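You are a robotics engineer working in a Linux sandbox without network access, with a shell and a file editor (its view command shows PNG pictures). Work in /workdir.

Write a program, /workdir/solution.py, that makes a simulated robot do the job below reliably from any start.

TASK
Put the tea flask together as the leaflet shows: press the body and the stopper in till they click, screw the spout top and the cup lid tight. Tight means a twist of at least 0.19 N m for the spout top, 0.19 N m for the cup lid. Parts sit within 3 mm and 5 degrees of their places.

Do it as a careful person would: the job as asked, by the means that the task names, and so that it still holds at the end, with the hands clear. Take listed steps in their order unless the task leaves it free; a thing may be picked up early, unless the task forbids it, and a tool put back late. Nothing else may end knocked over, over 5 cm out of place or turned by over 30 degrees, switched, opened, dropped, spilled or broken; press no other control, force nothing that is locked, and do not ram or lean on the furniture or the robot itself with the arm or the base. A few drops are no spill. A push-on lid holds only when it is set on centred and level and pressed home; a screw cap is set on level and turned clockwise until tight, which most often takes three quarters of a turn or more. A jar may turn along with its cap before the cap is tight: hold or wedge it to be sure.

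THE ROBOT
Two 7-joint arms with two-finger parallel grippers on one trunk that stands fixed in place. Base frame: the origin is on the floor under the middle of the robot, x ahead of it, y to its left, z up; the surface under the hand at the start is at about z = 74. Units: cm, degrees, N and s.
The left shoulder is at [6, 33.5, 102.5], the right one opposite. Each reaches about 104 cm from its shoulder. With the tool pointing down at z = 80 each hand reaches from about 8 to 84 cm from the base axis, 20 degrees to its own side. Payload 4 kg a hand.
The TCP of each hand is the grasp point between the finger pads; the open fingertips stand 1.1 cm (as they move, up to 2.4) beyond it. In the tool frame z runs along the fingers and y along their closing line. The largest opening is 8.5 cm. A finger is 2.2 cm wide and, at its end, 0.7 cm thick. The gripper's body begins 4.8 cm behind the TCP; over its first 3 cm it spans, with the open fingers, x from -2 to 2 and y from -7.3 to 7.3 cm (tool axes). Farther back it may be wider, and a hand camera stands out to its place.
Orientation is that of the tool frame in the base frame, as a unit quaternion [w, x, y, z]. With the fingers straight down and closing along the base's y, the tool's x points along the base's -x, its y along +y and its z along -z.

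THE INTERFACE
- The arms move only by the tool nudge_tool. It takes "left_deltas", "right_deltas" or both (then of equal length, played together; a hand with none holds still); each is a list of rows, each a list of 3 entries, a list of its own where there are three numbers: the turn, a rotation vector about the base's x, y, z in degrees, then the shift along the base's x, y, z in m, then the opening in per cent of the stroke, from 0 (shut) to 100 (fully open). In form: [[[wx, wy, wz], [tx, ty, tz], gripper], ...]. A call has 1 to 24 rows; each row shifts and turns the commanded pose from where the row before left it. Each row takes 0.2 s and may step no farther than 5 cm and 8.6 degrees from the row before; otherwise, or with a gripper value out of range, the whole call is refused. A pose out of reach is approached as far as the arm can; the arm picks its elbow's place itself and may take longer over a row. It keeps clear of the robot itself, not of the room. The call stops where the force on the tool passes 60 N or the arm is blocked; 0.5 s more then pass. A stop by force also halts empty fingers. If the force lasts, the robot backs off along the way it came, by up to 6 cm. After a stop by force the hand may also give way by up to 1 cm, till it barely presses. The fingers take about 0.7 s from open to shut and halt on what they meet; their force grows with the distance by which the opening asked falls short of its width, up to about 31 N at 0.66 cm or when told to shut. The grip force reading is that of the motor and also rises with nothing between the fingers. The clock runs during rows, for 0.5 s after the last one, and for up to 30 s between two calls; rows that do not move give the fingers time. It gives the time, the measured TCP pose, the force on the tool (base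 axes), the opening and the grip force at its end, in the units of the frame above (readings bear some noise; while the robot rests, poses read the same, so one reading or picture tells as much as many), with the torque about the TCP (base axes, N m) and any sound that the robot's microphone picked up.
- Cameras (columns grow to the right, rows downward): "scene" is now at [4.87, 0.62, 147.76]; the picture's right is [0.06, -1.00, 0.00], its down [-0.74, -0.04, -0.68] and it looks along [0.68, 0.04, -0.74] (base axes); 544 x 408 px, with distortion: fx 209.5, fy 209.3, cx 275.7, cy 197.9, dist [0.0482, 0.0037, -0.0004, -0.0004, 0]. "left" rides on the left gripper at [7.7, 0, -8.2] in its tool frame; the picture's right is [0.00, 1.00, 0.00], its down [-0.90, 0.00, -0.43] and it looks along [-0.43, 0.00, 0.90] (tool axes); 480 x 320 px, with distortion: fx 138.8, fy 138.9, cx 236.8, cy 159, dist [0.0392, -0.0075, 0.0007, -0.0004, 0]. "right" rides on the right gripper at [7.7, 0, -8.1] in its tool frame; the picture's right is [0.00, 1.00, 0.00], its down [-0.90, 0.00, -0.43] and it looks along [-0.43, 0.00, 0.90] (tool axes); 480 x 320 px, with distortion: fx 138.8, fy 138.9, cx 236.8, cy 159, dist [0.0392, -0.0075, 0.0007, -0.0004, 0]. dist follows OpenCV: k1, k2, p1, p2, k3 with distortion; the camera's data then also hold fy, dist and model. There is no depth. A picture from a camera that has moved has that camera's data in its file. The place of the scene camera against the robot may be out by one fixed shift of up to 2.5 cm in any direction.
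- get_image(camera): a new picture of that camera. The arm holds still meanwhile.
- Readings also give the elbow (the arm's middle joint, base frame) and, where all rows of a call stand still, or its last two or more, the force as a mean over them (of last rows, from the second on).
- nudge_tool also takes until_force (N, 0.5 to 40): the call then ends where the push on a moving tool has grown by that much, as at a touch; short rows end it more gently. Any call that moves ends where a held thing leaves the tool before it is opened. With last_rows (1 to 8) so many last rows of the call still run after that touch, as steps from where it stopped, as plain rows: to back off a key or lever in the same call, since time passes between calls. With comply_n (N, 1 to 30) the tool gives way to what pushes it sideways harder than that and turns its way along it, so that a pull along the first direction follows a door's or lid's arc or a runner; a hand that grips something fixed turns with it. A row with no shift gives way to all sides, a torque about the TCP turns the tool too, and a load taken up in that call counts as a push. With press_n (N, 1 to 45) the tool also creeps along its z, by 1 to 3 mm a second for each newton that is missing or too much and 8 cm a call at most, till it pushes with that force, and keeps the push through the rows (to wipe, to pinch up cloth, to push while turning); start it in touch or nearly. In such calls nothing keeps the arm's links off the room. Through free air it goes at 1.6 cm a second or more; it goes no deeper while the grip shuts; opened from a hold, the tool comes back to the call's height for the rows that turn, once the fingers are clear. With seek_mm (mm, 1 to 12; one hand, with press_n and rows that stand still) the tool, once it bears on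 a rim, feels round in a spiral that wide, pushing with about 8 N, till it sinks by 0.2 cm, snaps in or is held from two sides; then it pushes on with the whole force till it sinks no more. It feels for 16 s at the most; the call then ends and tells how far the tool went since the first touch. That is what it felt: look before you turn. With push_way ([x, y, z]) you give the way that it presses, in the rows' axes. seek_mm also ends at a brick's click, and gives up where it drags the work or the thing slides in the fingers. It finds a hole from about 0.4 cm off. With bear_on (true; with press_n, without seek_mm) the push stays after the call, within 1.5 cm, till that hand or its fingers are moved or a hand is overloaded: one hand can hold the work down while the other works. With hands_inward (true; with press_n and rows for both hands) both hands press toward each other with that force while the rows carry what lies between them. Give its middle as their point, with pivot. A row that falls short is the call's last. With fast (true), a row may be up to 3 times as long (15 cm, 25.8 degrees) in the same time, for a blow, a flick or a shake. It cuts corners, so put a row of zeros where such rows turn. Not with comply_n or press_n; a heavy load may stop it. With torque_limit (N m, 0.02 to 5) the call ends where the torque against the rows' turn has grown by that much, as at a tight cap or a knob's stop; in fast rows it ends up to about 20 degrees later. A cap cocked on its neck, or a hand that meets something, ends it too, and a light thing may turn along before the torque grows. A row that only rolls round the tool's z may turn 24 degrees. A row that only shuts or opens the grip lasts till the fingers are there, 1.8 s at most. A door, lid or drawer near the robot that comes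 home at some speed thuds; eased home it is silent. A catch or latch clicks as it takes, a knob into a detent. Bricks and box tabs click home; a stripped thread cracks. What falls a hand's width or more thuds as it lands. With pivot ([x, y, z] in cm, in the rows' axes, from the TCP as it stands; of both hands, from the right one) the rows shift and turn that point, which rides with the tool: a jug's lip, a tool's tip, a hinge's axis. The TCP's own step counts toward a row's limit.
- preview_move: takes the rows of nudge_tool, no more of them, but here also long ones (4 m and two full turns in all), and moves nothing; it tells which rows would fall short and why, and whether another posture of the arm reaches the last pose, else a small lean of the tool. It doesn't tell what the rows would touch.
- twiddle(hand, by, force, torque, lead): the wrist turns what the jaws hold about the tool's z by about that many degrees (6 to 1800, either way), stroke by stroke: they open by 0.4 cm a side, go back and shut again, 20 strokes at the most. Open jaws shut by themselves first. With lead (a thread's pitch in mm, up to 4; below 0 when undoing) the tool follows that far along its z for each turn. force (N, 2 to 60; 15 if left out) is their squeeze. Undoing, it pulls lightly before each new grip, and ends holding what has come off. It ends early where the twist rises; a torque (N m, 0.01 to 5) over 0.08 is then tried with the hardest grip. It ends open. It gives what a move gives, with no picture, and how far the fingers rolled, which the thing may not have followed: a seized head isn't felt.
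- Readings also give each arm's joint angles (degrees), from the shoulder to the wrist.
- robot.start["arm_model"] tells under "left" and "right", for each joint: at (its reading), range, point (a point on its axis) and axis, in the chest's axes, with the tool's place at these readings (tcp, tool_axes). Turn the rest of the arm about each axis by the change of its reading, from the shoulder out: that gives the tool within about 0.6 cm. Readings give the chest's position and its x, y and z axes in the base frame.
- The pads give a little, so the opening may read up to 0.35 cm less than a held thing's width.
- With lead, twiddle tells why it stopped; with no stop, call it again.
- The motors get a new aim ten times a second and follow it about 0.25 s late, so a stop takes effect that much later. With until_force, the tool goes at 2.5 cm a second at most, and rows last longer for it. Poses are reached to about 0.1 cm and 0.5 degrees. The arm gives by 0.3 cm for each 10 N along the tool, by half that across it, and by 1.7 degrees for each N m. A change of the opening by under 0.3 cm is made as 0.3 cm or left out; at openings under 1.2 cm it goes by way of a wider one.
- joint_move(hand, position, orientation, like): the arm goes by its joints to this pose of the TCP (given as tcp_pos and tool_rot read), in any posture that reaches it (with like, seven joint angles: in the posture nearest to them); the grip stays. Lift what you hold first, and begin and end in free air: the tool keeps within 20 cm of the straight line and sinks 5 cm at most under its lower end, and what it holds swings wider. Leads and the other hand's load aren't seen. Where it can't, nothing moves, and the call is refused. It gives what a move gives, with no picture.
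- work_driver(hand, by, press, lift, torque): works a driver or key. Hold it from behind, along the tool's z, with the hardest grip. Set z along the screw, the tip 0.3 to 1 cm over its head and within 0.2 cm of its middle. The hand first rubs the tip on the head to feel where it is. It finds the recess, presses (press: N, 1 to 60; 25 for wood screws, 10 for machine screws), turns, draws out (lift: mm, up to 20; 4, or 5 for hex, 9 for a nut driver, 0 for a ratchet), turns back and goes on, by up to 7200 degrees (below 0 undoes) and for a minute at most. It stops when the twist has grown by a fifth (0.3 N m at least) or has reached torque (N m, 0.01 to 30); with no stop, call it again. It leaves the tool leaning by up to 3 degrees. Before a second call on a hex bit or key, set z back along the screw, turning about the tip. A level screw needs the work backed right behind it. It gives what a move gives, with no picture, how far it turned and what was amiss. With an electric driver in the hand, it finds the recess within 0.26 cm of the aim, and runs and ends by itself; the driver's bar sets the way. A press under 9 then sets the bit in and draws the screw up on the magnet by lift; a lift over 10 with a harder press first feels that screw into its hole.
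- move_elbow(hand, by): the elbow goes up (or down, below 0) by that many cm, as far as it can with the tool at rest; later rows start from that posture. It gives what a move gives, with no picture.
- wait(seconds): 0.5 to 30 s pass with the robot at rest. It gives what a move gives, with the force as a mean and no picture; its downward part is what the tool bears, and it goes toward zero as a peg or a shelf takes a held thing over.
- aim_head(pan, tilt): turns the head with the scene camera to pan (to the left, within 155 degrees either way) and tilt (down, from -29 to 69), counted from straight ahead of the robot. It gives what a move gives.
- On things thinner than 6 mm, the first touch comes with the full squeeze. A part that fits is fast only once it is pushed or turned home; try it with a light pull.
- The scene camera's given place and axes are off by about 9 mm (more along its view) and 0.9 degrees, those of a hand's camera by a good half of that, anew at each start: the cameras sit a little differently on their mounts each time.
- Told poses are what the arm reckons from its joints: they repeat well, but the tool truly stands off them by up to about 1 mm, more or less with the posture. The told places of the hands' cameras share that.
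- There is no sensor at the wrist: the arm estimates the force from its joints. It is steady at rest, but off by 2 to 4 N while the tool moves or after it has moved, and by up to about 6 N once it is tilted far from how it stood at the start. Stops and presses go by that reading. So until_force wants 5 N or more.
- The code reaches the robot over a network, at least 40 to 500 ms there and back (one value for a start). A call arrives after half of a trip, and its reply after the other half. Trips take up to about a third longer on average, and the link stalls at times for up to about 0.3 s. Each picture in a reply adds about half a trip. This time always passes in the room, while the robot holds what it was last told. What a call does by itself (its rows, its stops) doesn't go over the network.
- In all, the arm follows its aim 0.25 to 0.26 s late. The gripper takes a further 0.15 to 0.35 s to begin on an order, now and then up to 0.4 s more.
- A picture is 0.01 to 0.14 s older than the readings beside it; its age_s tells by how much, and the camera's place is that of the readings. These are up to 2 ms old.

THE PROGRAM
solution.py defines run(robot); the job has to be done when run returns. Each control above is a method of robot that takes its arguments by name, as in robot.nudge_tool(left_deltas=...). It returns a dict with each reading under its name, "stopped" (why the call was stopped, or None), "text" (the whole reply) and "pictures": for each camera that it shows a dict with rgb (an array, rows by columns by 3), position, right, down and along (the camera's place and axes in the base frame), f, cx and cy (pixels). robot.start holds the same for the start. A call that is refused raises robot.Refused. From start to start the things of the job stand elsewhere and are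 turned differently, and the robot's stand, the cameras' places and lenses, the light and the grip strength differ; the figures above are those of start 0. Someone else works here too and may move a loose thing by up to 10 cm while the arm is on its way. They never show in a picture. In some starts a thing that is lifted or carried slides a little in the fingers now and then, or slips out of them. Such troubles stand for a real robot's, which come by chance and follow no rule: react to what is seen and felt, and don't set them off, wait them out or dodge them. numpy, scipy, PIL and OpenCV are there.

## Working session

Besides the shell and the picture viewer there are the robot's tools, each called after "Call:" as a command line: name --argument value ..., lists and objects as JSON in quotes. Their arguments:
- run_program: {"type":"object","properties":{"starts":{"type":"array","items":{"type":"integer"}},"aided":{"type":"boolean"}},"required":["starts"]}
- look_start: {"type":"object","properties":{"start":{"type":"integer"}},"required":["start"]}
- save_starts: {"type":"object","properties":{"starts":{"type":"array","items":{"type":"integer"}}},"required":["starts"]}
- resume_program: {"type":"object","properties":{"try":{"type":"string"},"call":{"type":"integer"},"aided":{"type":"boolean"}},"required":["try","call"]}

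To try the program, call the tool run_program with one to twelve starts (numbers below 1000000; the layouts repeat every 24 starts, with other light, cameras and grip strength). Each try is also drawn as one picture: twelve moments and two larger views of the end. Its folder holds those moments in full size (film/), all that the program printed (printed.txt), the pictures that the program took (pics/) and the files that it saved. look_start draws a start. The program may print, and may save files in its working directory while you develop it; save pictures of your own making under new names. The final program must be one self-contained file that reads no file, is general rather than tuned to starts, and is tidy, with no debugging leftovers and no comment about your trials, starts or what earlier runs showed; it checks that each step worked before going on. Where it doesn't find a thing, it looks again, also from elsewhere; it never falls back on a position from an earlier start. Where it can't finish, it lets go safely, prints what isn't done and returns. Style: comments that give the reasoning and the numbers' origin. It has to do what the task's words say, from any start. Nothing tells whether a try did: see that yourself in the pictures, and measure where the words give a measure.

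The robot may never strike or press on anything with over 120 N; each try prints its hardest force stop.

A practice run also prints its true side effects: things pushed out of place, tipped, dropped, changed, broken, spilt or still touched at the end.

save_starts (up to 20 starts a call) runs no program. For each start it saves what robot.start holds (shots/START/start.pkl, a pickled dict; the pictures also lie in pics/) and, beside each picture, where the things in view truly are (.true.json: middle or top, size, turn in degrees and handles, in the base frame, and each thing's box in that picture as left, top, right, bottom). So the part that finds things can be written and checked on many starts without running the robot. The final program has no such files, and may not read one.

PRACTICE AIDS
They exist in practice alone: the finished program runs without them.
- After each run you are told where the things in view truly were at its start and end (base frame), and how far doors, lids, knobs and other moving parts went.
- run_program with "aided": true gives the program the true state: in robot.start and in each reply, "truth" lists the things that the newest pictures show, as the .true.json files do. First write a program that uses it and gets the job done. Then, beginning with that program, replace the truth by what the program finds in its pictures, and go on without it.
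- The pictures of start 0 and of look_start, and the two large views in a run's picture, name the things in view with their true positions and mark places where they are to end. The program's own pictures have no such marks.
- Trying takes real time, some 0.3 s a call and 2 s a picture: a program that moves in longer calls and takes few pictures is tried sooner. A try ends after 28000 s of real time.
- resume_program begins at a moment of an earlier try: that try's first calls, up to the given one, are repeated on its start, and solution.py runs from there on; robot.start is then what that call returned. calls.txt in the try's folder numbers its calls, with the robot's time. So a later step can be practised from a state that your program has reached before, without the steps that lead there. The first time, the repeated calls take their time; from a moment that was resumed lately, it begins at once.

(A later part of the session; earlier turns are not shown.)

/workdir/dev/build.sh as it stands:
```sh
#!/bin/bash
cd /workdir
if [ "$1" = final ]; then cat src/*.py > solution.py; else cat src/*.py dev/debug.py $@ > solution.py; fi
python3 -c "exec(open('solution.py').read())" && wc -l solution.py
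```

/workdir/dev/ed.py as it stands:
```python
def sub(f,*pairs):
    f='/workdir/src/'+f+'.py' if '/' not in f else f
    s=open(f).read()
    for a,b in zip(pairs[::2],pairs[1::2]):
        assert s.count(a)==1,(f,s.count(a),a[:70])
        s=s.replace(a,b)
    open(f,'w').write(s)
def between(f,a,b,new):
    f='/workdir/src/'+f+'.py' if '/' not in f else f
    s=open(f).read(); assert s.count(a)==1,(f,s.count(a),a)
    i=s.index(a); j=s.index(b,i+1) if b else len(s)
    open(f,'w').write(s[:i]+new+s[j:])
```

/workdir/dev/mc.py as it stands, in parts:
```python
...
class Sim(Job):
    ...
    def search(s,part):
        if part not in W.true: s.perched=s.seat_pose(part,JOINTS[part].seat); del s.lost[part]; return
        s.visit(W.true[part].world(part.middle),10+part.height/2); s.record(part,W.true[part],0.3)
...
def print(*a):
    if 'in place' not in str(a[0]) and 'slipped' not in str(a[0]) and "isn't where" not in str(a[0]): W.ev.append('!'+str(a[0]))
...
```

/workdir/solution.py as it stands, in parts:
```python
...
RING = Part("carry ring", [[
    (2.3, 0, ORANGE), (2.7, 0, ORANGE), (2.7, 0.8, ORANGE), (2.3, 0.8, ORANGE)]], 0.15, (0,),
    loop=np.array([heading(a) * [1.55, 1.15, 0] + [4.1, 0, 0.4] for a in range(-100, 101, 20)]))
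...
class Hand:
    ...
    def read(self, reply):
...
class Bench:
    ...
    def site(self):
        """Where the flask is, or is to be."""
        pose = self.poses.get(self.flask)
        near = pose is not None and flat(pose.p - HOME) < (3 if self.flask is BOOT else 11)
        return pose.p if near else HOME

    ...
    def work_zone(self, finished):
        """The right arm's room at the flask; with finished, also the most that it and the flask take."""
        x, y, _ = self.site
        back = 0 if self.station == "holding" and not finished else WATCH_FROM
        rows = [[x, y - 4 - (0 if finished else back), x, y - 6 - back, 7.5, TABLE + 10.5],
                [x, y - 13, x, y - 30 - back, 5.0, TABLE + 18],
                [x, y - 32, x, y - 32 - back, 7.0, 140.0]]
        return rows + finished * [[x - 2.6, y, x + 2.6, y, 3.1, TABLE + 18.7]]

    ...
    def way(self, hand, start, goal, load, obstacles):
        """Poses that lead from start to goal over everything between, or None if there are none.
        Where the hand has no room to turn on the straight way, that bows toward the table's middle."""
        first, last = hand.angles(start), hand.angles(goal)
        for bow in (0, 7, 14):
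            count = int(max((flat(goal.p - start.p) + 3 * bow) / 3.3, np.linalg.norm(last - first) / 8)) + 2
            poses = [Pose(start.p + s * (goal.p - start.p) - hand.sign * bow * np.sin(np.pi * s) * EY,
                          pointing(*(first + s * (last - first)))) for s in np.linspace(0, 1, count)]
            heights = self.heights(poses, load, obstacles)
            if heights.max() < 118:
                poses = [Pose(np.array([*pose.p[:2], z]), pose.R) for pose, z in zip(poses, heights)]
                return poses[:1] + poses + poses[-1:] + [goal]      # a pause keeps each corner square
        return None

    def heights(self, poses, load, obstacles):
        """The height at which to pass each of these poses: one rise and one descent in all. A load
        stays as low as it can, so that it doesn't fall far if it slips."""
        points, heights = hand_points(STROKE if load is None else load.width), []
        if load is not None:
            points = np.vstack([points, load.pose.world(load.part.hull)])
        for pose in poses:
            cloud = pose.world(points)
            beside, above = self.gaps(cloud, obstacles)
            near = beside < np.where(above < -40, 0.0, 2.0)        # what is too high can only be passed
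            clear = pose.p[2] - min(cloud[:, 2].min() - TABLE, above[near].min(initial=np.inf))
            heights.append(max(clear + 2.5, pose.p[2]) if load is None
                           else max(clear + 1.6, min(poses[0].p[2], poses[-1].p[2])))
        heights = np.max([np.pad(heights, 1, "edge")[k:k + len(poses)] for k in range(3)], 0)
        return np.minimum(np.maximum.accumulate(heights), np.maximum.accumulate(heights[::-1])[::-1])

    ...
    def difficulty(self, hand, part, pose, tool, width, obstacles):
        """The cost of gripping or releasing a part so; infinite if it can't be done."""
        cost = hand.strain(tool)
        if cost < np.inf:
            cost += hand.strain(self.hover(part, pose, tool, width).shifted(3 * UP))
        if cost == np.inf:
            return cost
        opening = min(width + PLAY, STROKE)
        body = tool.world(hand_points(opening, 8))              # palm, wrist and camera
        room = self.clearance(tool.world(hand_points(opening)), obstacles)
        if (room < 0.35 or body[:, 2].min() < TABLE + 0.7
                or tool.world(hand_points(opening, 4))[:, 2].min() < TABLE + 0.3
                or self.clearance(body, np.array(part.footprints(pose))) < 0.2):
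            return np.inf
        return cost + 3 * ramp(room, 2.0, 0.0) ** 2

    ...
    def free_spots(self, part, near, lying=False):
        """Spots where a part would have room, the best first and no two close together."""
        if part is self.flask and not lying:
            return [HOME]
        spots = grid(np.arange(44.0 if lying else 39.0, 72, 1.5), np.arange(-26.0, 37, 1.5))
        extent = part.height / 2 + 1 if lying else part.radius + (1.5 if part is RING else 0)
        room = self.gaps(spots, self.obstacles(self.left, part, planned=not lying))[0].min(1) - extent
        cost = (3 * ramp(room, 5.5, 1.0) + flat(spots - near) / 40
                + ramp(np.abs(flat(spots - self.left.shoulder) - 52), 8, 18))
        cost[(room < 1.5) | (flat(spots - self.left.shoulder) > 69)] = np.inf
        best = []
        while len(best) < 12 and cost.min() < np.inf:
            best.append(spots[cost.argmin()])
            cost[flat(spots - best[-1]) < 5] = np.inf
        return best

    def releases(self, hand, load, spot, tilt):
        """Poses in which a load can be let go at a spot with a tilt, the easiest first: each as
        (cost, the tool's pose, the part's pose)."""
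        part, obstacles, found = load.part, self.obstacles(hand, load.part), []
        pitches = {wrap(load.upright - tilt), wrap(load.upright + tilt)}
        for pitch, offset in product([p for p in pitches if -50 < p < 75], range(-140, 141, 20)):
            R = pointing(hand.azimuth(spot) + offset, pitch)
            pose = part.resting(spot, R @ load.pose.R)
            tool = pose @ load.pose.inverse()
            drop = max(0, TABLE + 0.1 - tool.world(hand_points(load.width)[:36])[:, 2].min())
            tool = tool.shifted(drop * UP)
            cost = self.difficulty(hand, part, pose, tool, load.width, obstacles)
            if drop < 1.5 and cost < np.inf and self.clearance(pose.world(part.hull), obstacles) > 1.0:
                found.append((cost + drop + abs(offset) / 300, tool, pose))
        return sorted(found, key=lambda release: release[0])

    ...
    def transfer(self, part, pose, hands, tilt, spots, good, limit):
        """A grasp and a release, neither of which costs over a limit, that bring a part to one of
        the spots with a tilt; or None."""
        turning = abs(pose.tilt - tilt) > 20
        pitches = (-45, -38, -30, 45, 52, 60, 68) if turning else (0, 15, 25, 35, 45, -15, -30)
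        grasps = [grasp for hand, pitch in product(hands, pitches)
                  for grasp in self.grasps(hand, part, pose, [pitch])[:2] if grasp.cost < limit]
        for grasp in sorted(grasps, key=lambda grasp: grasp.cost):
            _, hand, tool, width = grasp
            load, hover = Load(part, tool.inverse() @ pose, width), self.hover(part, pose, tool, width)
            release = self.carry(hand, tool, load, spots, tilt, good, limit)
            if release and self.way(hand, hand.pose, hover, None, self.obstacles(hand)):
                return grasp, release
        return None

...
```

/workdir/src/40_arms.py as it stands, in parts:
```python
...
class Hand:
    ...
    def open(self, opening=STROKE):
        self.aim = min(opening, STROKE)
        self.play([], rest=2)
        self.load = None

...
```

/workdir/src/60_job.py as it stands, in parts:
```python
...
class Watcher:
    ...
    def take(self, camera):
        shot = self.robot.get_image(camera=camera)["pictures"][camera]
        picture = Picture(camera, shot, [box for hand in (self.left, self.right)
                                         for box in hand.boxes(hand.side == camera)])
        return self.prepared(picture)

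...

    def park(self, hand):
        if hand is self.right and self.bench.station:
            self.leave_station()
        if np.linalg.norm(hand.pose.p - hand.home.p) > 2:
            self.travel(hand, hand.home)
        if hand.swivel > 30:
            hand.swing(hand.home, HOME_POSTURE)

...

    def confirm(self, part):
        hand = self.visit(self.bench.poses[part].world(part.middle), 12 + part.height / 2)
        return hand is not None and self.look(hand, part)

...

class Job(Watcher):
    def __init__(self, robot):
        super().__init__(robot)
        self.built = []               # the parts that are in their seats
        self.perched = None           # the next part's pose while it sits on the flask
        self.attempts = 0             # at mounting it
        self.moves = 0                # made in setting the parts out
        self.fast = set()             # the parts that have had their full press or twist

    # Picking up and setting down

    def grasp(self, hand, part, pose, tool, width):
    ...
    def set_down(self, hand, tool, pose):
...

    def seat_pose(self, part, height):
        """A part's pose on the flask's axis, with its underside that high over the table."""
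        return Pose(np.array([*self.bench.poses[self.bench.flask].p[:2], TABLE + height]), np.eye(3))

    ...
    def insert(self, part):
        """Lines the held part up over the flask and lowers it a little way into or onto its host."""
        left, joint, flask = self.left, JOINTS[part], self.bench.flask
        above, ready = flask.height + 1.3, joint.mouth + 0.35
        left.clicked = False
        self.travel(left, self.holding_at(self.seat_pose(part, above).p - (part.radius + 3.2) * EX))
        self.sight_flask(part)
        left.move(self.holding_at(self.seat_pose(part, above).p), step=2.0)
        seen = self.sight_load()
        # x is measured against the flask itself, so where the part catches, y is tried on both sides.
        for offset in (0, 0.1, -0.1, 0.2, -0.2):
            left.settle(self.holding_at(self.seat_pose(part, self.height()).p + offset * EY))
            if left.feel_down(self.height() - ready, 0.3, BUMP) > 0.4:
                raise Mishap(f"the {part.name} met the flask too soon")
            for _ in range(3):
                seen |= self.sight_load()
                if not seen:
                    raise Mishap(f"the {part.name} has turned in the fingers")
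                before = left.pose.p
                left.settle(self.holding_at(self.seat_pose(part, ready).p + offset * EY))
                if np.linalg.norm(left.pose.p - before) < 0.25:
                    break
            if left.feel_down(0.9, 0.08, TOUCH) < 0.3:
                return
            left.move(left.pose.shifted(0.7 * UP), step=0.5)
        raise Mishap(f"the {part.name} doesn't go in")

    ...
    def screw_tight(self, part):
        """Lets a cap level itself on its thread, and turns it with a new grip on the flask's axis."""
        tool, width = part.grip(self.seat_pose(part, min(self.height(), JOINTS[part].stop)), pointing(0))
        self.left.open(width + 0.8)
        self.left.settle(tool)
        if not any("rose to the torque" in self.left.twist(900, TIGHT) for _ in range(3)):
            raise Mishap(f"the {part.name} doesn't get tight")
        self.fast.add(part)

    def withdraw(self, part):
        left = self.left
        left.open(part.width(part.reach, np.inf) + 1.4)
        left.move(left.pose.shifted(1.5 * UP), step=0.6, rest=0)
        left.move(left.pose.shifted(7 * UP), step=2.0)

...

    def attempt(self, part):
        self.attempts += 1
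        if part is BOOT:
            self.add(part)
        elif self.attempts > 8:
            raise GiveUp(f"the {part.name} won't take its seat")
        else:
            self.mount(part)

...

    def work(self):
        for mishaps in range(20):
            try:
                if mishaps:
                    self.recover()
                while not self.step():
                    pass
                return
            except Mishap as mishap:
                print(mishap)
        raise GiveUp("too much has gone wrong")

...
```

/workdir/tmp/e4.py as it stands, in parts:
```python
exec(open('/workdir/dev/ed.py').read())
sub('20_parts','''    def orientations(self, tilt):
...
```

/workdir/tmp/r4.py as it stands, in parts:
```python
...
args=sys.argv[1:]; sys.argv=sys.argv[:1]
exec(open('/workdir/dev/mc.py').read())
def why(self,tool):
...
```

```bash
cd /workdir; python3 - <<'E'
import pickle,numpy as np
for s in (28,34,46):
  D=pickle.load(open(f'/workdir/runs/025_start{s}/pics.pkl','rb')); last=None; print('\n',s)
  for d in D:
    if 'carry ring' in d['poses'] and 'carry ring' in d['truth']:
        R=d['poses']['carry ring'][1]; v=(round(np.degrees(np.arctan2(R[1,0],R[0,0]))),d['truth']['carry ring']['yaw'])
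        if v!=last: print(d['n'],d['call'],*v,end=' | ')
        last=v
E
echo; for s in 28 34 46; do echo == $s; grep -v '   \. \|      fit\|like ' runs/025_start$s/log.txt | grep -B1 'ring' | grep -v '^--\|locate [^c]\|locate c[^a]' | grep -B1 'PICK carry\|PRINT\|LOSE\|record carry\|locate carry ring 0... D1' | grep -v '^--' | cut -c1-110 | tail -22; done
```

```text
 28
2 8 -120 -123.0 | 9 23 -123 -123.0 | 43 184 150 150.0 | 
 34
2 8 -120 -111.0 | 13 31 -111 -111.0 | 24 90 -111 -126.0 | 45 201 -126 -126.0 | 
 46
2 8 -12 -10.0 | 3 10 -9 -10.0 | 26 92 -33 -31.0 | 27 94 -30 -31.0 | 
== 28
 138.8 c56     locate carry ring 0.82 D25 err[-0.11  0.07 -0.  ] tilt0
 361.4 c165 PRINT the cork sleeve is in place
 361.4 c166   pic 40 right call 166
 367.9 c169 PICK carry ring left [72.75  8.79 76.18] [45.  0. -0.] 1.9
 371.9 c171   pic 41 left call 171
 371.9 c171     locate carry ring 0.85 D17 err[-0.16  0.11 -0.  ] tilt0
 371.9 c171 PRINT the carry ring lies otherwise than planned
 376.2 c172 PICK carry ring left [72.59  8.63 76.4 ] [45. 15. -0.] 1.1
 378.9 c174   pic 42 left call 174
 378.9 c174     locate carry ring 0.82 D18 err[-0.16  0.06 -0.  ] tilt0
 387.1 c178 SET [61.5 11.5 74. ] 0 [-42.  15.  -0.]
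 394.9 c181   record carry ring [61.5 11.5 74. ] 0 2.0 err[-0.04  0.08  0.  ] tilt0
 398.1 c184   pic 43 left call 184
 398.1 c184     locate carry ring 0.81 D18 err[-0.11  0.1   0.  ] tilt0
 398.1 c184 MOUNT carry ring None
 398.1 c184 PICK carry ring left [61.43 11.52 76.18] [-18.   0.  -0.] 0.0
 401.0 c186   pic 44 left call 186
 401.0 c186     locate carry ring 0.83 D18 err[-0.11  0.09  0.  ] tilt0
 417.2 c196   load True [-0.   -0.    2.17] pitch -0.11 at [42.35 -3.96 87.15] err[-0.16  0.07 -0.05] tilt0
 427.8 c201   LOSE carry ring [42.29 -3.95 74.  ] [42.52 -4.12 84.6 ]
 427.8 c202   record flask [42.29 -3.95 74.  ] 0 0.2 err[-0.11  0.15  0.  ] tilt0
 427.8 c202 PRINT the carry ring is in place
== 34
 204.3 c81     locate carry ring 0.71 D18 err[-0.23  0.01  0.  ] tilt0
 211.7 c84 PRINT the fingers didn't get hold of the carry ring
 217.7 c86 PICK carry ring right [75.43 18.64 76.37] [57. 45. -0.] 1.5
 230.8 c90   pic 24 right call 90
 230.8 c90     locate carry ring 0.75 D19 err[-0.09 -0.02  0.  ] tilt0
 230.8 c90   record carry ring [73.62 20.14 74.  ] 0 0.24 err[-0.09 -0.02  0.  ] tilt0
 230.8 c90 PRINT the carry ring lies otherwise than planned
 297.0 c117     locate carry ring 0.74 D20 err[-0.11 -0.01  0.  ] tilt0
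 470.3 c192 PRINT the cork sleeve is in place
 470.3 c193   pic 43 right call 193
 478.1 c196 PICK carry ring left [73.62 20.14 76.18] [57.  0. -0.] 0.7
 482.4 c198   pic 44 left call 198
 482.4 c198     locate carry ring 0.71 D17 err[-0.14 -0.06  0.  ] tilt0
 482.4 c198 PRINT the carry ring lies otherwise than planned
 487.1 c199 MOUNT carry ring None
 487.1 c199 PICK carry ring left [73.57 20.1  76.18] [42. -0. -0.] 0.4
 489.7 c201   pic 45 left call 201
 489.7 c201     locate carry ring 0.67 D17 err[-0.16 -0.04  0.  ] tilt0
 508.2 c211   load True [-0.08  0.    1.92] pitch 0.11 at [42.7  -4.98 87.34] err[-0.11 -0.    0.24] tilt0
 520.9 c217   LOSE carry ring [42.72 -4.95 74.  ] [42.92 -4.98 84.6 ]
 520.9 c218   record flask [42.72 -4.95 74.  ] 0 0.2 err[-0.18  0.05  0.  ] tilt0
 520.9 c218 PRINT the carry ring is in place
== 46
 213.4 c82   pic 25 right call 82
 213.4 c82     locate carry ring 0.81 D17 err[-0.11 -0.07 -0.  ] tilt0
 221.8 c86 SET [42.  26.5 74. ] 0 [-21.   0.  -0.]
 231.1 c89   record carry ring [42.  26.5 74. ] 0 2.0 err[0.03 0.   0.  ] tilt0
 234.3 c92   pic 26 right call 92
 234.3 c92     locate carry ring 0.77 D17 err[-0.03 -0.06 -0.  ] tilt0
 454.4 c194 PRINT the cork sleeve is in place
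 454.4 c195   pic 45 right call 195
 462.4 c199 PICK carry ring left [41.94 26.44 76.18] [-18.   0.  -0.] 0.4
 466.2 c201     locate carry ring none
 466.2 c201   LOSE carry ring [41.94 26.44 74.4 ] [36.47 28.4  74.4 ]
 466.2 c201 PRINT the carry ring isn't where it was
 475.6 c206   pic 48 left call 206
 475.6 c206   record carry ring [35.06 28.84 74.  ] 0 0.3 err[ 0.08 -0.06 -0.  ] tilt0
 475.6 c206 MOUNT carry ring None
 475.6 c206 PICK carry ring left [35.06 28.84 76.18] [-18.   0.  -0.] 0.9
 478.2 c208   pic 49 left call 208
 478.2 c208     locate carry ring 0.82 D17 err[ 0.07 -0.06 -0.  ] tilt0
 495.0 c218   load True [-0.02 -0.    2.28] pitch 0.34 at [42.77 -4.81 87.07] err[ 0.08  0.04 -0.03] tilt0
 507.7 c225   LOSE carry ring [42.8  -4.88 74.  ] [42.69 -4.75 84.6 ]
 507.7 c226   record flask [42.8  -4.88 74.  ] 0 0.2 err[ 0.1  -0.08  0.  ] tilt0
 507.7 c226 PRINT the carry ring is in place
```

```bash
cd /workdir; grep -v '      fit\|like ' runs/025_start37/log.txt | grep -B9 -A14 "get hold" | cut -c1-150; grep -v '      fit\|like ' runs/025_start34/log.txt | grep -B7 -A1 "get hold" | cut -c1-150
```

```text
 478.7 c219 PICK strainer lid left [55.42 24.89 77.55] [-10.  -0.  -0.] 0.0
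 484.7 c220    . nudge l 19  [55.4, 24.9, 82.54] F [-0.6, -0.7, 1.3] w 8.51 q [7, 40, -3, 93, 3, 47, -2]  
 484.7 c221   pic 51 left call 221
 484.7 c221     locate spout top 0.60 D17 err[ 0.14 -0.11 -0.  ] tilt0
 484.7 c221     locate strainer lid 0.76 D18 err[ 0.12 -0.07  0.03] tilt0
 484.7 c221     locate stopper 0.75 D20 err[ 0.17 -0.04 -0.  ] tilt0
 487.6 c222    . nudge l 4  [55.3, 24.89, 82.53] F [-0.8, 0.5, 0.8] w 3.16 q [7, 40, -3, 93, 3, 47, -2]  
 490.8 c223    . nudge l 13 {'until_force': 10.0} [55.27, 24.94, 77.5] F [-0.3, 0.5, 1.5] w 3.16 q [7, 45, -3, 95, 3, 40, -2]  
 492.5 c224    . nudge l 2  [55.26, 24.95, 77.49] F [-0.3, 0.5, 1.5] w 0.0 q [7, 45, -3, 95, 3, 40, -2]  
 492.5 c224 PRINT the fingers didn't get hold of the strainer lid
 493.9 c225    . nudge l 2  [55.26, 24.94, 77.49] F [-0.2, 0.5, 1.6] w 1.99 q [7, 45, -3, 95, 3, 40, -2]  
 498.0 c226    . nudge l 10 {'until_force': 20.0} [55.31, 24.95, 85.59] F [-1.5, -1.3, 0.1] w 1.99 q [7, 37, -3, 92, 3, 51, -2]  
 498.0 c226 MOUNT strainer lid None
 498.0 c226 PICK strainer lid left [55.32 24.93 77.55] [-30.   0.  -0.] 0.1
 500.9 c227    . nudge l 8  [55.24, 24.89, 82.52] F [-1.1, 0.1, 0.1] w 8.51 q [4, 40, -8, 93, 7, 48, 14]  
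 500.9 c228   pic 52 left call 228
 500.9 c228     locate spout top 0.58 D16 err[ 0.11 -0.11 -0.  ] tilt0
 500.9 c228     locate strainer lid none
 500.9 c228   LOSE strainer lid [55.32 24.93 75.03] [61.1 31.2 75. ]
 500.9 c228     locate stopper 0.69 D19 err[ 0.16 -0.06 -0.  ] tilt0
 500.9 c228 PRINT the strainer lid isn't where it was
 505.5 c229    . nudge l 10 {'until_force': 20.0} [55.25, 24.96, 90.56] F [-0.2, 0.7, 2.2] w 8.51 q [3, 34, -9, 88, 6, 59, 16]  
 505.5 c229 SEARCH strainer lid [55.32 24.93 75.03] [61.1 31.2 75. ]
 507.7 c230    . nudge l 8  [54.38, 25.03, 93.94] F [-1.3, -0.1, 0.1] w 8.51 q [6, 30, -4, 86, 3, 64, -2]  
 198.9 c79    . nudge r 1  [22.48, -38.97, 90.94] F [-0.8, 2.6, -1.6] w 8.51 q [-3, 18, 9, 124, 4, 68, 11]  
 204.3 c80    . nudge l 23  [75.83, 19.13, 81.33] F [-0.8, 1.9, 0.8] w 8.51 q [22, 66, 17, 41, -1, 70, -72]  
 204.3 c81   pic 23 left call 81
 204.3 c81     locate carry ring 0.71 D18 err[-0.23  0.01  0.  ] tilt0
 206.3 c82    . nudge l 4  [75.71, 19.05, 81.39] F [-0.3, 1.4, 0.3] w 7.45 q [22, 66, 17, 41, -1, 70, -73]  
 209.6 c83    . nudge l 13 {'until_force': 10.0} [75.7, 19.02, 76.32] F [-1.1, 2.0, 0.9] w 7.45 q [23, 69, 17, 43, -1, 64, -74]  
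 211.7 c84    . nudge l 2  [75.83, 18.98, 76.97] F [-3.2, 3.7, 6.2] w 0.45 q [23, 68, 17, 43, -1, 64, -74]  
 211.7 c84 PRINT the fingers didn't get hold of the carry ring
 213.6 c85    . nudge l 2  [75.81, 18.98, 76.96] F [-1.4, 2.3, 0.0] w 2.49 q [23, 68, 17, 43, -1, 64, -74]  
```

```bash
cd /workdir; dev/build.sh final; python3 - <<'E'
import ast,re,collections
src=open('/workdir/solution.py').read(); t=ast.parse(src)
used=collections.Counter()
for n in ast.walk(t):
    if isinstance(n,ast.Name) and isinstance(n.ctx,ast.Load): used[n.id]+=1
    if isinstance(n,ast.Attribute) and isinstance(n.ctx,ast.Load): used[n.attr]+=1
for n in ast.walk(t):
    if isinstance(n,(ast.FunctionDef,ast.ClassDef)) and not used[n.name] and not n.name.startswith('__'): print('unused def',n.name)
    if isinstance(n,ast.Attribute) and isinstance(n.ctx,ast.Store) and not used[n.attr]: print('unused attr',n.attr)
    if isinstance(n,ast.alias) and not used[n.asname or n.name]: print('unused import',n.name)
    if isinstance(n,ast.FunctionDef):
        loads={x.id for x in ast.walk(n) if isinstance(x,ast.Name) and isinstance(x.ctx,ast.Load)}
        for x in ast.walk(n):
            nm=x.id if isinstance(x,ast.Name) and isinstance(x.ctx,ast.Store) else x.arg if isinstance(x,ast.arg) else None
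            if nm and nm not in loads and nm not in('_','self'): print('unused local',n.name,nm)
for n in t.body:
    if isinstance(n,ast.Assign):
        for x in ast.walk(n):
            if isinstance(x,ast.Name) and isinstance(x.ctx,ast.Store) and not used[x.id]: print('unused global',x.id)
print(max(map(len,src.split('\n'))), re.findall(r'(?i)\b(truth|debug|trial|open\(["\']|start \d|pickle|todo)\b',src))
E
sed -n '/def next_move/,/def view/p' src/50_plan.py; sed -n '/    def pick/,/def set_down/p;/    def set_out/,/# At the flask/p;/def sight_flask/,/def side_picture/p' src/60_job.py
```

```text
1845 solution.py
unused local seat_pose part
unused local put_aside pose
110 []
    def next_move(self, part, hands, away=()):
        """A transfer that makes a part ready, 15 cm or more from some points; failing that, one after
        which another can; failing that, one that brings it out into the open. Or None."""
        def direct(pose, hands, limit):
            # A flat part that is let go at a slant of less than its tipping angle falls upright.
            for slant in (0, 30, 50) if part in (BOOT, LID) and pose.tilt > 20 else (0,):
                move = self.transfer(part, pose, hands, slant, final,
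                                     lambda end: part is not RING or self.ready(part, end), limit)
                if move:
                    return move
            return None

        pose = self.poses[part]
        middle = pose.world(part.middle)
        final = [spot for spot in self.free_spots(part, middle)
                 if all(flat(spot - point) > 15 for point in away)
                 and (part is RING or self.ready(part, Pose(spot, np.eye(3))))]
        if away:
            return direct(pose, hands, np.inf)
        both = (self.left,) if self.station else (self.left, self.right)
        spots = self.free_spots(part, (HOME + middle) / 2, lying=True)[:6]
        tilts = [tilt for tilt in sorted(part.tilts) if pose.tilt - 115 < tilt < pose.tilt + 20]
        for limit in (EASY, np.inf):
            move = direct(pose, hands, limit)
            for tilt in tilts:
                move = move or self.transfer(part, pose, hands, tilt, spots,
                                             lambda end: direct(end, both, limit), limit)
            if move:
                return move
        spots = [spot for spot in spots if flat(spot - HOME) < flat(middle - HOME) - 5]
        return self.transfer(part, pose, hands, tilts[-1], spots, lambda end: True, np.inf)

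    def view(self, hand, spot, distance, turned=0, aside=(0, 0)):
    def pick(self, part, grasp):
        """Takes a part from the table, after a last look from just above it: it may have been moved."""
        _, hand, tool, width = grasp
        bench, poses = self.bench, self.bench.poses
        planned = poses[part]
        bench.failed.append(tool)             # till it has worked
        self.make_room(hand)
        hand.aim = STROKE
        self.travel(hand, bench.hover(part, planned, tool, width))
        if not self.look(hand, part):
            raise Mishap(f"the {part.name} isn't where it was")
        pose, axis = poses[part], 0 if part is RING else 2
        swing = wrap(bearing(pose.R[:, axis]) - bearing(planned.R[:, axis])) * (part is RING or pose.lying)
        R = leaning(swing)
        tool = Pose(pose.world(part.middle) + R @ (tool.p - planned.world(part.middle)), R @ tool.R)
        if (flat(tool.p - grasp.tool.p) > 1.5 or abs(swing) > 12 or abs(pose.tilt - planned.tilt) > 5
                or bench.difficulty(hand, part, pose, tool, width, bench.obstacles(hand, part)) == np.inf):
            raise Mishap(f"the {part.name} lies otherwise than planned")
        self.doubt[part] = 2.0
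        self.grasp(hand, part, pose, tool, width)
        del poses[part], bench.failed[-1]
        hand.move(hand.pose.shifted(2 * UP), step=1.0)

    def set_down(self, hand, tool, pose):
    def set_out(self):
        """Makes one move toward having all parts ready. Tells whether one was needed."""
        bench = self.bench
        zone = np.array(bench.work_zone(True))
        unready = [part for part, pose in bench.poses.items() if not bench.ready(part, pose)]
        if not unready:
            return False
        # First what is in the way; the body last, so that the hands needn't pass it standing.
        unready.sort(key=lambda part: (part is BODY and bench.clearance(
            bench.poses[part].world(part.hull), zone) > 1.5, part is bench.flask))
        stuck = [bench.poses[part].world(part.middle) for part in unready]
        crowding = [part for part, pose in bench.others(bench.flask)
                    if part not in unready and any(flat(pose.p - point) < 14 for point in stuck)]
        self.moves += 1
        if self.moves > 60:                   # several times what setting out takes
            raise GiveUp("the parts can't be set out")
        for part in unready if bench.station else unready + crowding:
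            move = bench.next_move(part, self.free_hands(), stuck if part in crowding else ())
            if move:
                grasp, release = move
                self.pick(part, grasp)
                self.set_down(grasp.hand, *release)
                return True
        if not bench.station:
            raise GiveUp(f"no hand can get at the {unready[0].name}")
        self.leave_station()
        return True

    # At the flask
    def sight_flask(self, part):
        """Measures the flask's axis with the left camera, which looks down past the held part."""
        bench, host, load = self.bench, JOINTS[part].host, self.left.load
        picture, flask = self.take("left"), bench.flask
        pose, held = bench.poses[flask], [(load.part, self.load_pose())]
        # A part that sits as it was gripped matches by 0.4 or more. One that has swung would hang lower.
        if max(fit_edges(picture, part, self.load_pose().shifted(-slid * UP), (0.3, 0.1, 0.3), (0, 4, 0),
                         reach=5.0).match for slid in (0, 0.5)) < 0.28:
            raise Mishap(f"the {part.name} has turned in the fingers")
        fit = fit_edges(picture, flask, pose, (0.3, 0.3, 0.02), others=held, reach=5.0)
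        if bench.station != "holding":
            self.check_flask(picture, fit)
        if host in (BASKET, SPOUT):               # these needn't be quite on the body's axis
            seat = JOINTS[host].seat * UP
            fit = fit_edges(picture, host, fit.pose.shifted(seat), (0.1, 0.1, 0.02), reach=2.0,
                            others=held + [(assembled([BODY, RING]), fit.pose)])
        bench.poses[flask] = Pose(np.array([*fit.pose.p[:2], TABLE]), np.eye(3))

    def side_picture(self, others=()):
```

```bash
cd /workdir; cat > tmp/e5.py <<'E'
import re
exec(open('/workdir/dev/ed.py').read())
f='/workdir/src/60_job.py'; s=open(f).read()
s=s.replace('self.seat_pose(part, ','self.on_axis(').replace('def seat_pose(self, part, height)','def on_axis(self, height)')
open(f,'w').write(s)
for f in ('/workdir/dev/debug.py','/workdir/dev/mc.py'):
    s=open(f).read(); open(f,'w').write(s.replace('s.seat_pose(part,','s.on_axis('))
sub('50_plan',
'''        """The right arm's room at the flask; with finished, also the most that it and the flask take."""
''','''        """The right arm's room at the flask, as footprints of its knuckles, its wrist with the camera,
        and its forearm; with finished, also the most that it and the flask will take."""
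''',
'''            if heights.max() < 118:
''','''            if heights.max() < 118:                                 # the arms reach no higher
''',
'''        stays as low as it can, so that it doesn't fall far if it slips."""
''','''        stays as low as it can, so that it doesn't fall far if it slips. The margins allow for
        the arm's cutting corners and for errors in the places."""
''',
'''        """The cost of gripping or releasing a part so; infinite if it can't be done."""
''','''        """The cost of gripping or releasing a part so; infinite if it can't be done. The least gaps
        are a few times the millimetre to which the hand and the parts are placed."""
''',
'''        """Spots where a part would have room, the best first and no two close together."""
''','''        """Spots where a part would have room, the best first and no two close together. The left
        hand, pointing down, reaches 69 cm from its shoulder, and most easily about 52."""
''',
'''        (cost, the tool's pose, the part's pose)."""
''','''        (cost, the tool's pose, the part's pose). At steeper pitches the hand would meet the table."""
''',
'''        turning = abs(pose.tilt - tilt) > 20
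''','''        turning = abs(pose.tilt - tilt) > 20        # a quarter turn must begin at a slant to end at one
''',
'''        """A transfer that makes a part ready, 15 cm or more from some points; failing that, one after
        which another can; failing that, one that brings it out into the open. Or None."""
''','''        """A transfer that makes a part ready; failing that, one after which another can; failing that,
        one that brings it out into the open; or None. With away, the part only has to make room:
        it must end a hand's width (15 cm) from those points."""
''',
'''        tilts = [tilt for tilt in sorted(part.tilts) if pose.tilt - 115 < tilt < pose.tilt + 20]
''','''        # The range of pitches lets one transfer right a part by about 115 degrees at the most.
        tilts = [tilt for tilt in sorted(part.tilts) if pose.tilt - 115 < tilt < pose.tilt + 20]
''')
sub('60_job',
'''        pose, axis = poses[part], 0 if part is RING else 2
''','''        # The grip follows a small correction of the part's place; a large one calls for a new plan.
        pose, axis = poses[part], 0 if part is RING else 2
''',
'''        """Lines the held part up over the flask and lowers it a little way into or onto its host."""
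''','''        """Lines the held part up over the flask and lowers it a little way into or onto its host.
        The fits have only 1 to 2 mm of play, so it is measured again just above the mouth."""
''',
'''        """Lets a cap level itself on its thread, and turns it with a new grip on the flask's axis."""
''','''        """Lets a cap level itself on its thread, and turns it with a new grip on the flask's axis.
        The thread has two turns; the first call asks for two and a half."""
''',
'''    def withdraw(self, part):
''','''    def withdraw(self, part):
        """Lets go and rises, slowly while the fingers are still beside the part."""
''',
'''    def set_down(self, hand, tool, pose):
''','''    def set_down(self, hand, tool, pose):
        """Lowers the load till it touches the table, lets go, and looks at how it has come to rest."""
''',
'''    def attempt(self, part):
''','''    def attempt(self, part):
        """One try at the next part. The boot only has to stand on the site."""
''',
'''    def work(self):
''','''    def work(self):
        """Goes on step by step till the job is done, and takes up the thread again after each mishap."""
''',
'''class Job(Watcher):
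''','''class Job(Watcher):
    """Handles the parts and builds the flask."""

''',
'''    def confirm(self, part):
''','''    def confirm(self, part):
        """Has a hand's camera check a part's place from close by."""
''',
'''    def park(self, hand):
''','''    def park(self, hand):
        """Takes a hand home, and brings its elbow back up if that has swung aside."""
''')
E
python3 tmp/e5.py; grep -n 'seat_pose' -r src dev | head; OMP_NUM_THREADS=1 python3 dev/mc.py 0 3 1 2 | cut -c1-60; dev/build.sh; dev/build.sh final; awk 'length>110' solution.py; cp solution.py tmp/final_a.py
```

```text
0 (0) FAIL no hand can get at the strainer lid cpu10 picks14
1 (1) ok cpu11 picks19 max2.1 bad0 | eeveR15>56,4 ringR0>44,
2 (2) ok cpu24 picks19 max2.0 bad0 | sketR15>62,14  lidR0>40
1943 solution.py
1862 solution.py
```

Call:
run_program --starts '[1008,1009,1010,1011,1012,1013,1014,1015,1016,1017,1018,1019]'

```text
start 1008: the program ran to its end; ended at 439 s after 119 calls; force stops 0; side effects: none; picture: runs/026_start1008/film.png
truly, at the start (base frame, cm): flask boot middle [60.9, 18.6, 74.8], turned 133.0 degrees; cork sleeve middle [70.4, 35.5, 76.4], turned -98.0 degrees; carry ring middle [57.8, -7.0, 74.4], turned 99.0 degrees; tea basket middle [74.3, 4.9, 77.0], turned 33.0 degrees; strainer lid middle [77.6, -30.8, 75.0], turned -120.0 degrees; flask body middle [85.2, 19.8, 76.6], turned -137.0 degrees; spout top middle [71.1, 14.8, 76.8], turned -123.0 degrees; stopper middle [79.1, -14.0, 75.0], turned 16.0 degrees; cup lid middle [70.0, -12.5, 76.4], turned 89.0 degrees
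truly, at the end (base frame, cm): flask boot middle [60.9, 18.6, 74.8], turned 133.0 degrees; cork sleeve middle [70.4, 35.5, 76.4], turned -98.0 degrees; carry ring middle [57.8, -7.0, 74.4], turned 99.0 degrees; tea basket middle [74.3, 4.9, 77.0], turned 33.0 degrees; strainer lid middle [77.6, -30.8, 75.0], turned -120.0 degrees; flask body middle [85.2, 19.8, 76.6], turned -137.0 degrees; spout top middle [71.1, 14.8, 76.8], turned -123.0 degrees; stopper middle [79.1, -14.0, 75.0], turned 16.0 degrees; cup lid middle [63.9, -11.2, 76.4], turned 89.0 degrees
stopped: the spout top can't be found; not done: boot, body, cork sleeve, carry ring, tea basket, strainer lid, spout top, stopper, cup lid

start 1009: the program ran to its end; ended at 790 s after 335 calls; force stops 0; side effects: none; picture: runs/026_start1009/film.png
truly, at the start (base frame, cm): flask boot middle [65.0, -23.2, 74.8], turned -161.0 degrees; cork sleeve middle [70.7, -10.2, 76.4], turned 114.0 degrees; carry ring middle [43.3, -5.7, 74.4], turned 65.0 degrees; tea basket middle [48.5, -31.5, 77.0], turned -174.0 degrees; strainer lid middle [62.1, -5.0, 75.0], turned -141.0 degrees; flask body middle [63.6, 13.8, 76.6], turned -61.0 degrees; spout top middle [69.2, -34.3, 76.8], turned 71.0 degrees; stopper middle [61.6, -12.8, 75.0], turned -107.0 degrees; cup lid middle [57.4, -32.3, 76.4], turned 107.0 degrees
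truly, at the end (base frame, cm): flask boot middle [42.8, -5.0, 74.8], turned -145.0 degrees; cork sleeve middle [42.8, -5.0, 78.0], turned 156.0 degrees; carry ring middle [44.3, -5.0, 84.6], turned 0.0 degrees; flask body middle [42.8, -5.0, 80.6], turned -102.0 degrees; spout top middle [42.8, -5.0, 87.9], turned 134.0 degrees; stopper middle [42.8, -5.0, 90.9], turned -76.0 degrees; cup lid middle [42.8, -5.0, 90.3], turned 165.0 degrees
the boot is in place
the body is in place
the cork sleeve is in place
the carry ring is in place
the tea basket is in place
the strainer lid is in place
the spout top is in place
the stopper is in place
the cup lid is in place
the flask is together

start 1010: the program ran to its end; ended at 761 s after 310 calls; force stops 0; side effects: none; picture: runs/026_start1010/film.png
truly, at the start (base frame, cm): flask boot middle [72.9, 2.5, 74.8], turned 90.0 degrees; cork sleeve middle [47.1, 15.0, 76.4], turned 176.0 degrees; carry ring middle [51.0, 33.6, 74.4], turned 109.0 degrees; tea basket middle [77.0, -19.9, 77.0], turned -64.0 degrees; strainer lid middle [64.6, -8.3, 75.0], turned 34.0 degrees; flask body middle [72.4, 17.5, 76.6], turned 110.0 degrees; spout top middle [57.0, 4.0, 76.8], turned -41.0 degrees; stopper middle [60.0, -33.6, 75.0], turned 36.0 degrees; cup lid middle [64.3, -19.7, 76.4], turned 88.0 degrees
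truly, at the end (base frame, cm): flask boot middle [42.8, -5.0, 74.8], turned 136.0 degrees; cork sleeve middle [42.8, -5.1, 78.0], turned -164.0 degrees; carry ring middle [41.3, -4.6, 84.6], turned 167.0 degrees; flask body middle [42.8, -5.0, 80.6], turned -103.0 degrees; spout top middle [42.8, -5.0, 87.9], turned -12.0 degrees; stopper middle [42.8, -5.0, 90.9], turned 13.0 degrees; cup lid middle [42.8, -5.0, 90.3], turned 146.0 degrees
the boot is in place
the body is in place
the cork sleeve is in place
the carry ring is in place
the tea basket is in place
the strainer lid is in place
the spout top is in place
the stopper is in place
the cup lid is in place
the flask is together

start 1011: the program ran to its end; ended at 866 s after 350 calls; force stops 0; side effects: none; picture: runs/026_start1011/film.png
truly, at the start (base frame, cm): flask boot middle [69.3, -2.4, 74.8], turned -147.0 degrees; cork sleeve middle [61.6, 18.2, 76.4], turned 144.0 degrees; carry ring middle [74.1, 10.3, 74.4], turned 78.0 degrees; tea basket middle [78.0, -3.2, 77.0], turned 101.0 degrees; strainer lid middle [53.4, 9.2, 75.0], turned 35.0 degrees; flask body middle [87.0, 29.6, 76.6], turned 28.0 degrees; spout top middle [71.6, -13.1, 76.8], turned 112.0 degrees; stopper middle [76.0, -26.1, 75.0], turned 98.0 degrees; cup lid middle [53.4, -5.3, 76.4], turned 27.0 degrees
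truly, at the end (base frame, cm): flask boot middle [43.1, -5.5, 74.8], turned 147.0 degrees; cork sleeve middle [43.1, -5.6, 78.0], turned 151.0 degrees; carry ring middle [44.6, -5.6, 84.6], turned 2.0 degrees; flask body middle [43.1, -5.6, 80.6], turned -35.0 degrees; spout top middle [43.1, -5.6, 87.9], turned 168.0 degrees; stopper middle [43.1, -5.6, 90.9], turned 161.0 degrees; cup lid middle [43.1, -5.6, 90.3], turned 65.0 degrees
the boot is in place
the body is in place
the cork sleeve is in place
the carry ring is in place
the tea basket is in place
the strainer lid is in place
the spout top is in place
the stopper is in place
the cup lid is in place
the flask is together

start 1012: the program ran to its end; ended at 336 s after 139 calls; force stops 1, the hardest at 64 N; side effects: fl boot is still touched; fl cup is still touched; picture: runs/026_start1012/film.png
truly, at the start (base frame, cm): flask boot middle [60.5, 5.6, 74.8], turned 75.0 degrees; cork sleeve middle [59.3, 40.5, 76.4], turned -79.0 degrees; carry ring middle [72.1, 7.4, 74.4], turned -123.0 degrees; tea basket middle [71.3, -5.2, 77.0], turned -70.0 degrees; strainer lid middle [56.2, -24.1, 75.0], turned -63.0 degrees; flask body middle [56.2, 19.0, 76.6], turned 14.0 degrees; spout top middle [66.8, 28.4, 76.8], turned 82.0 degrees; stopper middle [38.6, 4.7, 75.0], turned -123.0 degrees; cup lid middle [61.5, -12.0, 76.4], turned 24.0 degrees
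truly, at the end (base frame, cm): flask boot middle [35.2, -18.8, 79.6], turned 60.0 degrees; cork sleeve middle [59.3, 40.5, 76.4], turned -79.0 degrees; carry ring middle [50.3, 29.5, 74.4], turned -113.0 degrees; tea basket middle [58.4, -5.0, 77.0], turned -66.0 degrees; strainer lid middle [40.4, 14.5, 75.0], turned -19.0 degrees; flask body middle [56.2, 19.0, 76.6], turned 14.0 degrees; spout top middle [66.8, 28.4, 76.8], turned 82.0 degrees; stopper middle [38.6, 4.7, 75.0], turned -123.0 degrees; cup lid middle [32.7, -16.2, 76.5], turned 39.0 degrees
the right arm fell short: None
the right arm fell short: None
the right arm fell short: None
the right arm fell short: None
the right arm fell short: None
the right arm fell short: None
the right arm fell short: None
the right arm fell short: None
the right arm fell short: None
the right arm fell short: None
the right arm fell short: None
the right arm fell short: None
the right arm fell short: None
the right arm fell short: None
the right arm fell short: None
the right arm fell short: None
the right arm fell short: None
the right arm fell short: None
the right arm fell short: None
the right arm fell short: None
the right arm fell short: None
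the right arm fell short: stopped in row 9 (right hand): the force on the tool passed its limit at 64 N (the readings are from after the stop); the commanded pose is now the measured one
stopped: too much has gone wrong; not done: boot, body, cork sleeve, carry ring, tea basket, strainer lid, spout top, stopper, cup lid

start 1013: the program ran to its end; ended at 852 s after 299 calls; force stops 0; side effects: none; picture: runs/026_start1013/film.png
truly, at the start (base frame, cm): flask boot middle [60.6, -4.9, 74.8], turned 123.0 degrees; cork sleeve middle [50.7, -3.2, 76.4], turned -74.0 degrees; carry ring middle [74.5, 18.8, 74.4], turned 55.0 degrees; tea basket middle [70.0, -11.2, 77.0], turned 148.0 degrees; strainer lid middle [54.6, -14.9, 75.0], turned -1.0 degrees; flask body middle [59.6, 14.6, 76.6], turned 14.0 degrees; spout top middle [52.0, -23.3, 76.8], turned -71.0 degrees; stopper middle [65.9, 3.0, 75.0], turned 23.0 degrees; cup lid middle [64.8, -24.7, 76.4], turned 107.0 degrees
truly, at the end (base frame, cm): flask boot middle [43.0, -5.1, 74.8], turned 109.0 degrees; cork sleeve middle [43.0, -5.1, 78.0], turned -37.0 degrees; carry ring middle [44.6, -4.9, 84.6], turned 5.0 degrees; flask body middle [43.0, -5.1, 80.6], turned -85.0 degrees; spout top middle [43.0, -5.1, 87.9], turned 5.0 degrees; stopper middle [43.0, -5.1, 90.9], turned 43.0 degrees; cup lid middle [43.0, -5.1, 90.3], turned 164.0 degrees
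the spout top isn't where it was
the boot is in place
the body is in place
the cork sleeve is in place
the carry ring is in place
the tea basket is in place
the strainer lid is in place
the spout top is in place
the stopper is in place
the cup lid is in place
the flask is together

start 1014: the program ran to its end; ended at 870 s after 328 calls; force stops 0; side effects: none; picture: runs/026_start1014/film.png
truly, at the start (base frame, cm): flask boot middle [68.4, -10.6, 74.8], turned -109.0 degrees; cork sleeve middle [60.0, 8.3, 76.4], turned 55.0 degrees; carry ring middle [70.4, 2.2, 74.4], turned -106.0 degrees; tea basket middle [56.7, -5.8, 77.0], turned 165.0 degrees; strainer lid middle [56.4, -23.4, 75.0], turned 127.0 degrees; flask body middle [81.9, -2.4, 76.6], turned 121.0 degrees; spout top middle [69.7, -28.2, 76.8], turned 130.0 degrees; stopper middle [59.5, -46.5, 75.0], turned -44.0 degrees; cup lid middle [80.2, -34.3, 76.4], turned -35.0 degrees
truly, at the end (base frame, cm): flask boot middle [43.0, -5.0, 74.8], turned -87.0 degrees; cork sleeve middle [43.0, -5.0, 78.0], turned 77.0 degrees; carry ring middle [44.5, -5.3, 84.6], turned -11.0 degrees; flask body middle [43.0, -5.0, 80.6], turned -80.0 degrees; spout top middle [43.0, -5.0, 87.9], turned -152.0 degrees; stopper middle [43.0, -5.0, 90.9], turned 79.0 degrees; cup lid middle [43.0, -5.0, 90.3], turned 35.0 degrees
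the carry ring lies otherwise than planned
the boot is in place
the body is in place
the cork sleeve is in place
the carry ring is in place
the tea basket is in place
the strainer lid is in place
the spout top is in place
the stopper is in place
the cup lid is in place
the flask is together

start 1015: the program ran to its end; ended at 719 s after 281 calls; force stops 0; side effects: none; picture: runs/026_start1015/film.png
truly, at the start (base frame, cm): flask boot middle [72.6, -19.4, 74.8], turned 106.0 degrees; cork sleeve middle [75.3, 31.8, 76.4], turned 22.0 degrees; carry ring middle [67.3, 19.3, 74.4], turned 112.0 degrees; tea basket middle [66.5, 9.1, 77.0], turned -74.0 degrees; strainer lid middle [55.8, 18.4, 75.0], turned 69.0 degrees; flask body middle [59.4, 33.7, 76.6], turned -83.0 degrees; spout top middle [55.9, 1.6, 76.8], turned -166.0 degrees; stopper middle [69.6, -11.9, 75.0], turned 131.0 degrees; cup lid middle [66.1, -4.5, 76.4], turned 133.0 degrees
truly, at the end (base frame, cm): flask boot middle [43.1, -5.2, 74.8], turned 131.0 degrees; cork sleeve middle [43.0, -5.2, 78.0], turned 22.0 degrees; carry ring middle [41.5, -4.8, 84.6], turned 168.0 degrees; flask body middle [43.0, -5.2, 80.6], turned -79.0 degrees; spout top middle [43.0, -5.2, 87.9], turned -135.0 degrees; stopper middle [43.0, -5.2, 90.9], turned -172.0 degrees; cup lid middle [43.0, -5.2, 90.3], turned 177.0 degrees
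the boot is in place
the body is in place
the cork sleeve is in place
the carry ring is in place
the tea basket is in place
the strainer lid is in place
the spout top is in place
the stopper is in place
the cup lid is in place
the flask is together

start 1016: the program ran to its end; ended at 871 s after 333 calls; force stops 0; side effects: none; picture: runs/026_start1016/film.png
truly, at the start (base frame, cm): flask boot middle [51.3, 13.0, 74.8], turned -123.0 degrees; cork sleeve middle [73.1, 17.8, 76.4], turned 139.0 degrees; carry ring middle [48.8, -0.8, 74.4], turned 32.0 degrees; tea basket middle [72.2, 7.0, 77.0], turned 94.0 degrees; strainer lid middle [80.7, 5.7, 75.0], turned -93.0 degrees; flask body middle [71.3, 30.0, 76.6], turned -139.0 degrees; spout top middle [79.1, -29.5, 76.8], turned 19.0 degrees; stopper middle [66.8, -17.7, 75.0], turned -154.0 degrees; cup lid middle [61.1, 1.3, 76.4], turned 23.0 degrees
truly, at the end (base frame, cm): flask boot middle [43.0, -5.4, 74.8], turned -161.0 degrees; cork sleeve middle [43.0, -5.3, 78.0], turned 133.0 degrees; carry ring middle [44.5, -5.5, 84.6], turned -5.0 degrees; flask body middle [43.0, -5.4, 80.6], turned -35.0 degrees; spout top middle [43.0, -5.4, 87.9], turned 59.0 degrees; stopper middle [43.0, -5.4, 90.9], turned -83.0 degrees; cup lid middle [43.0, -5.4, 90.3], turned 55.0 degrees
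the boot is in place
the body is in place
the cork sleeve is in place
the carry ring is in place
the tea basket is in place
the strainer lid is in place
the spout top is in place
the stopper is in place
the cup lid is in place
the flask is together

start 1017: the program ran to its end; ended at 825 s after 327 calls; force stops 0; side effects: none; picture: runs/026_start1017/film.png
truly, at the start (base frame, cm): flask boot middle [72.6, 10.6, 74.8], turned 111.0 degrees; cork sleeve middle [48.8, 4.4, 76.4], turned 136.0 degrees; carry ring middle [75.9, 33.1, 74.4], turned -14.0 degrees; tea basket middle [72.4, -12.0, 77.0], turned 47.0 degrees; strainer lid middle [65.4, -35.1, 75.0], turned -66.0 degrees; flask body middle [60.4, 15.9, 76.6], turned -2.0 degrees; spout top middle [58.9, -3.2, 76.8], turned 135.0 degrees; stopper middle [49.3, -11.7, 75.0], turned -98.0 degrees; cup lid middle [71.0, -1.1, 76.4], turned -45.0 degrees
truly, at the end (base frame, cm): flask boot middle [43.1, -5.0, 74.8], turned 42.0 degrees; cork sleeve middle [43.2, -5.0, 78.0], turned -148.0 degrees; carry ring middle [44.6, -5.2, 84.6], turned -12.0 degrees; flask body middle [43.1, -5.0, 80.6], turned -102.0 degrees; spout top middle [43.1, -5.0, 87.9], turned 178.0 degrees; stopper middle [43.1, -5.0, 90.9], turned -151.0 degrees; cup lid middle [43.1, -5.0, 90.3], turned -37.0 degrees
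the boot is in place
the body is in place
the cork sleeve is in place
the carry ring is in place
the tea basket is in place
the strainer lid is in place
the spout top is in place
the stopper is in place
the cup lid is in place
the flask is together

start 1018: the program ran to its end; ended at 90 s after 29 calls; force stops 0; side effects: none; picture: runs/026_start1018/film.png
truly, at the start (base frame, cm): flask boot middle [74.8, -17.3, 74.8], turned 2.0 degrees; cork sleeve middle [47.9, -19.0, 76.4], turned -108.0 degrees; carry ring middle [75.5, 17.8, 74.4], turned -111.0 degrees; tea basket middle [62.4, 11.4, 77.0], turned -20.0 degrees; strainer lid middle [72.8, 2.4, 75.0], turned -86.0 degrees; flask body middle [55.3, -3.1, 76.6], turned -89.0 degrees; spout top middle [52.8, -31.0, 76.8], turned -31.0 degrees; stopper middle [63.7, -7.8, 75.0], turned -140.0 degrees; cup lid middle [69.9, -33.4, 76.4], turned -91.0 degrees; leaflet middle [94.0, 8.2, 87.3], turned -82.0 degrees
truly, at the end (base frame, cm): flask boot middle [74.8, -17.3, 74.8], turned 2.0 degrees; cork sleeve middle [47.9, -19.0, 76.4], turned -108.0 degrees; carry ring middle [75.5, 17.8, 74.4], turned -111.0 degrees; tea basket middle [62.4, 11.4, 77.0], turned -20.0 degrees; strainer lid middle [72.8, 2.4, 75.0], turned -86.0 degrees; flask body middle [55.3, -3.1, 76.6], turned -89.0 degrees; spout top middle [57.1, -36.0, 76.8], turned -29.0 degrees; stopper middle [63.7, -7.8, 75.0], turned -140.0 degrees; cup lid middle [69.9, -33.4, 76.4], turned -91.0 degrees
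stopped: the left camera shows none of the parts; not done: boot, body, cork sleeve, carry ring, tea basket, strainer lid, spout top, stopper, cup lid

start 1019: the program ran to its end; ended at 871 s after 322 calls; force stops 0; side effects: none; picture: runs/026_start1019/film.png
truly, at the start (base frame, cm): flask boot middle [51.5, -3.0, 74.8], turned 42.0 degrees; cork sleeve middle [50.8, 19.9, 76.4], turned -174.0 degrees; carry ring middle [74.1, 6.3, 74.4], turned 67.0 degrees; tea basket middle [61.4, 6.1, 77.0], turned 153.0 degrees; strainer lid middle [66.8, -32.8, 75.0], turned -161.0 degrees; flask body middle [72.5, 26.1, 76.6], turned -165.0 degrees; spout top middle [64.0, -4.3, 76.8], turned 135.0 degrees; stopper middle [64.0, -15.9, 75.0], turned -9.0 degrees; cup lid middle [72.2, -9.5, 76.4], turned 177.0 degrees
truly, at the end (base frame, cm): flask boot middle [42.9, -5.1, 74.8], turned 24.0 degrees; cork sleeve middle [42.8, -5.1, 78.0], turned -168.0 degrees; carry ring middle [44.5, -5.1, 84.6], turned 1.0 degrees; flask body middle [42.9, -5.1, 80.6], turned -170.0 degrees; spout top middle [42.9, -5.1, 87.9], turned 159.0 degrees; stopper middle [42.9, -5.1, 90.9], turned 22.0 degrees; cup lid middle [42.9, -5.1, 90.3], turned -125.0 degrees
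the boot is in place
the body is in place
the cork sleeve is in place
the carry ring is in place
the tea basket is in place
the strainer lid is in place
the spout top is in place
the stopper is in place
the cup lid is in place
the flask is together
```

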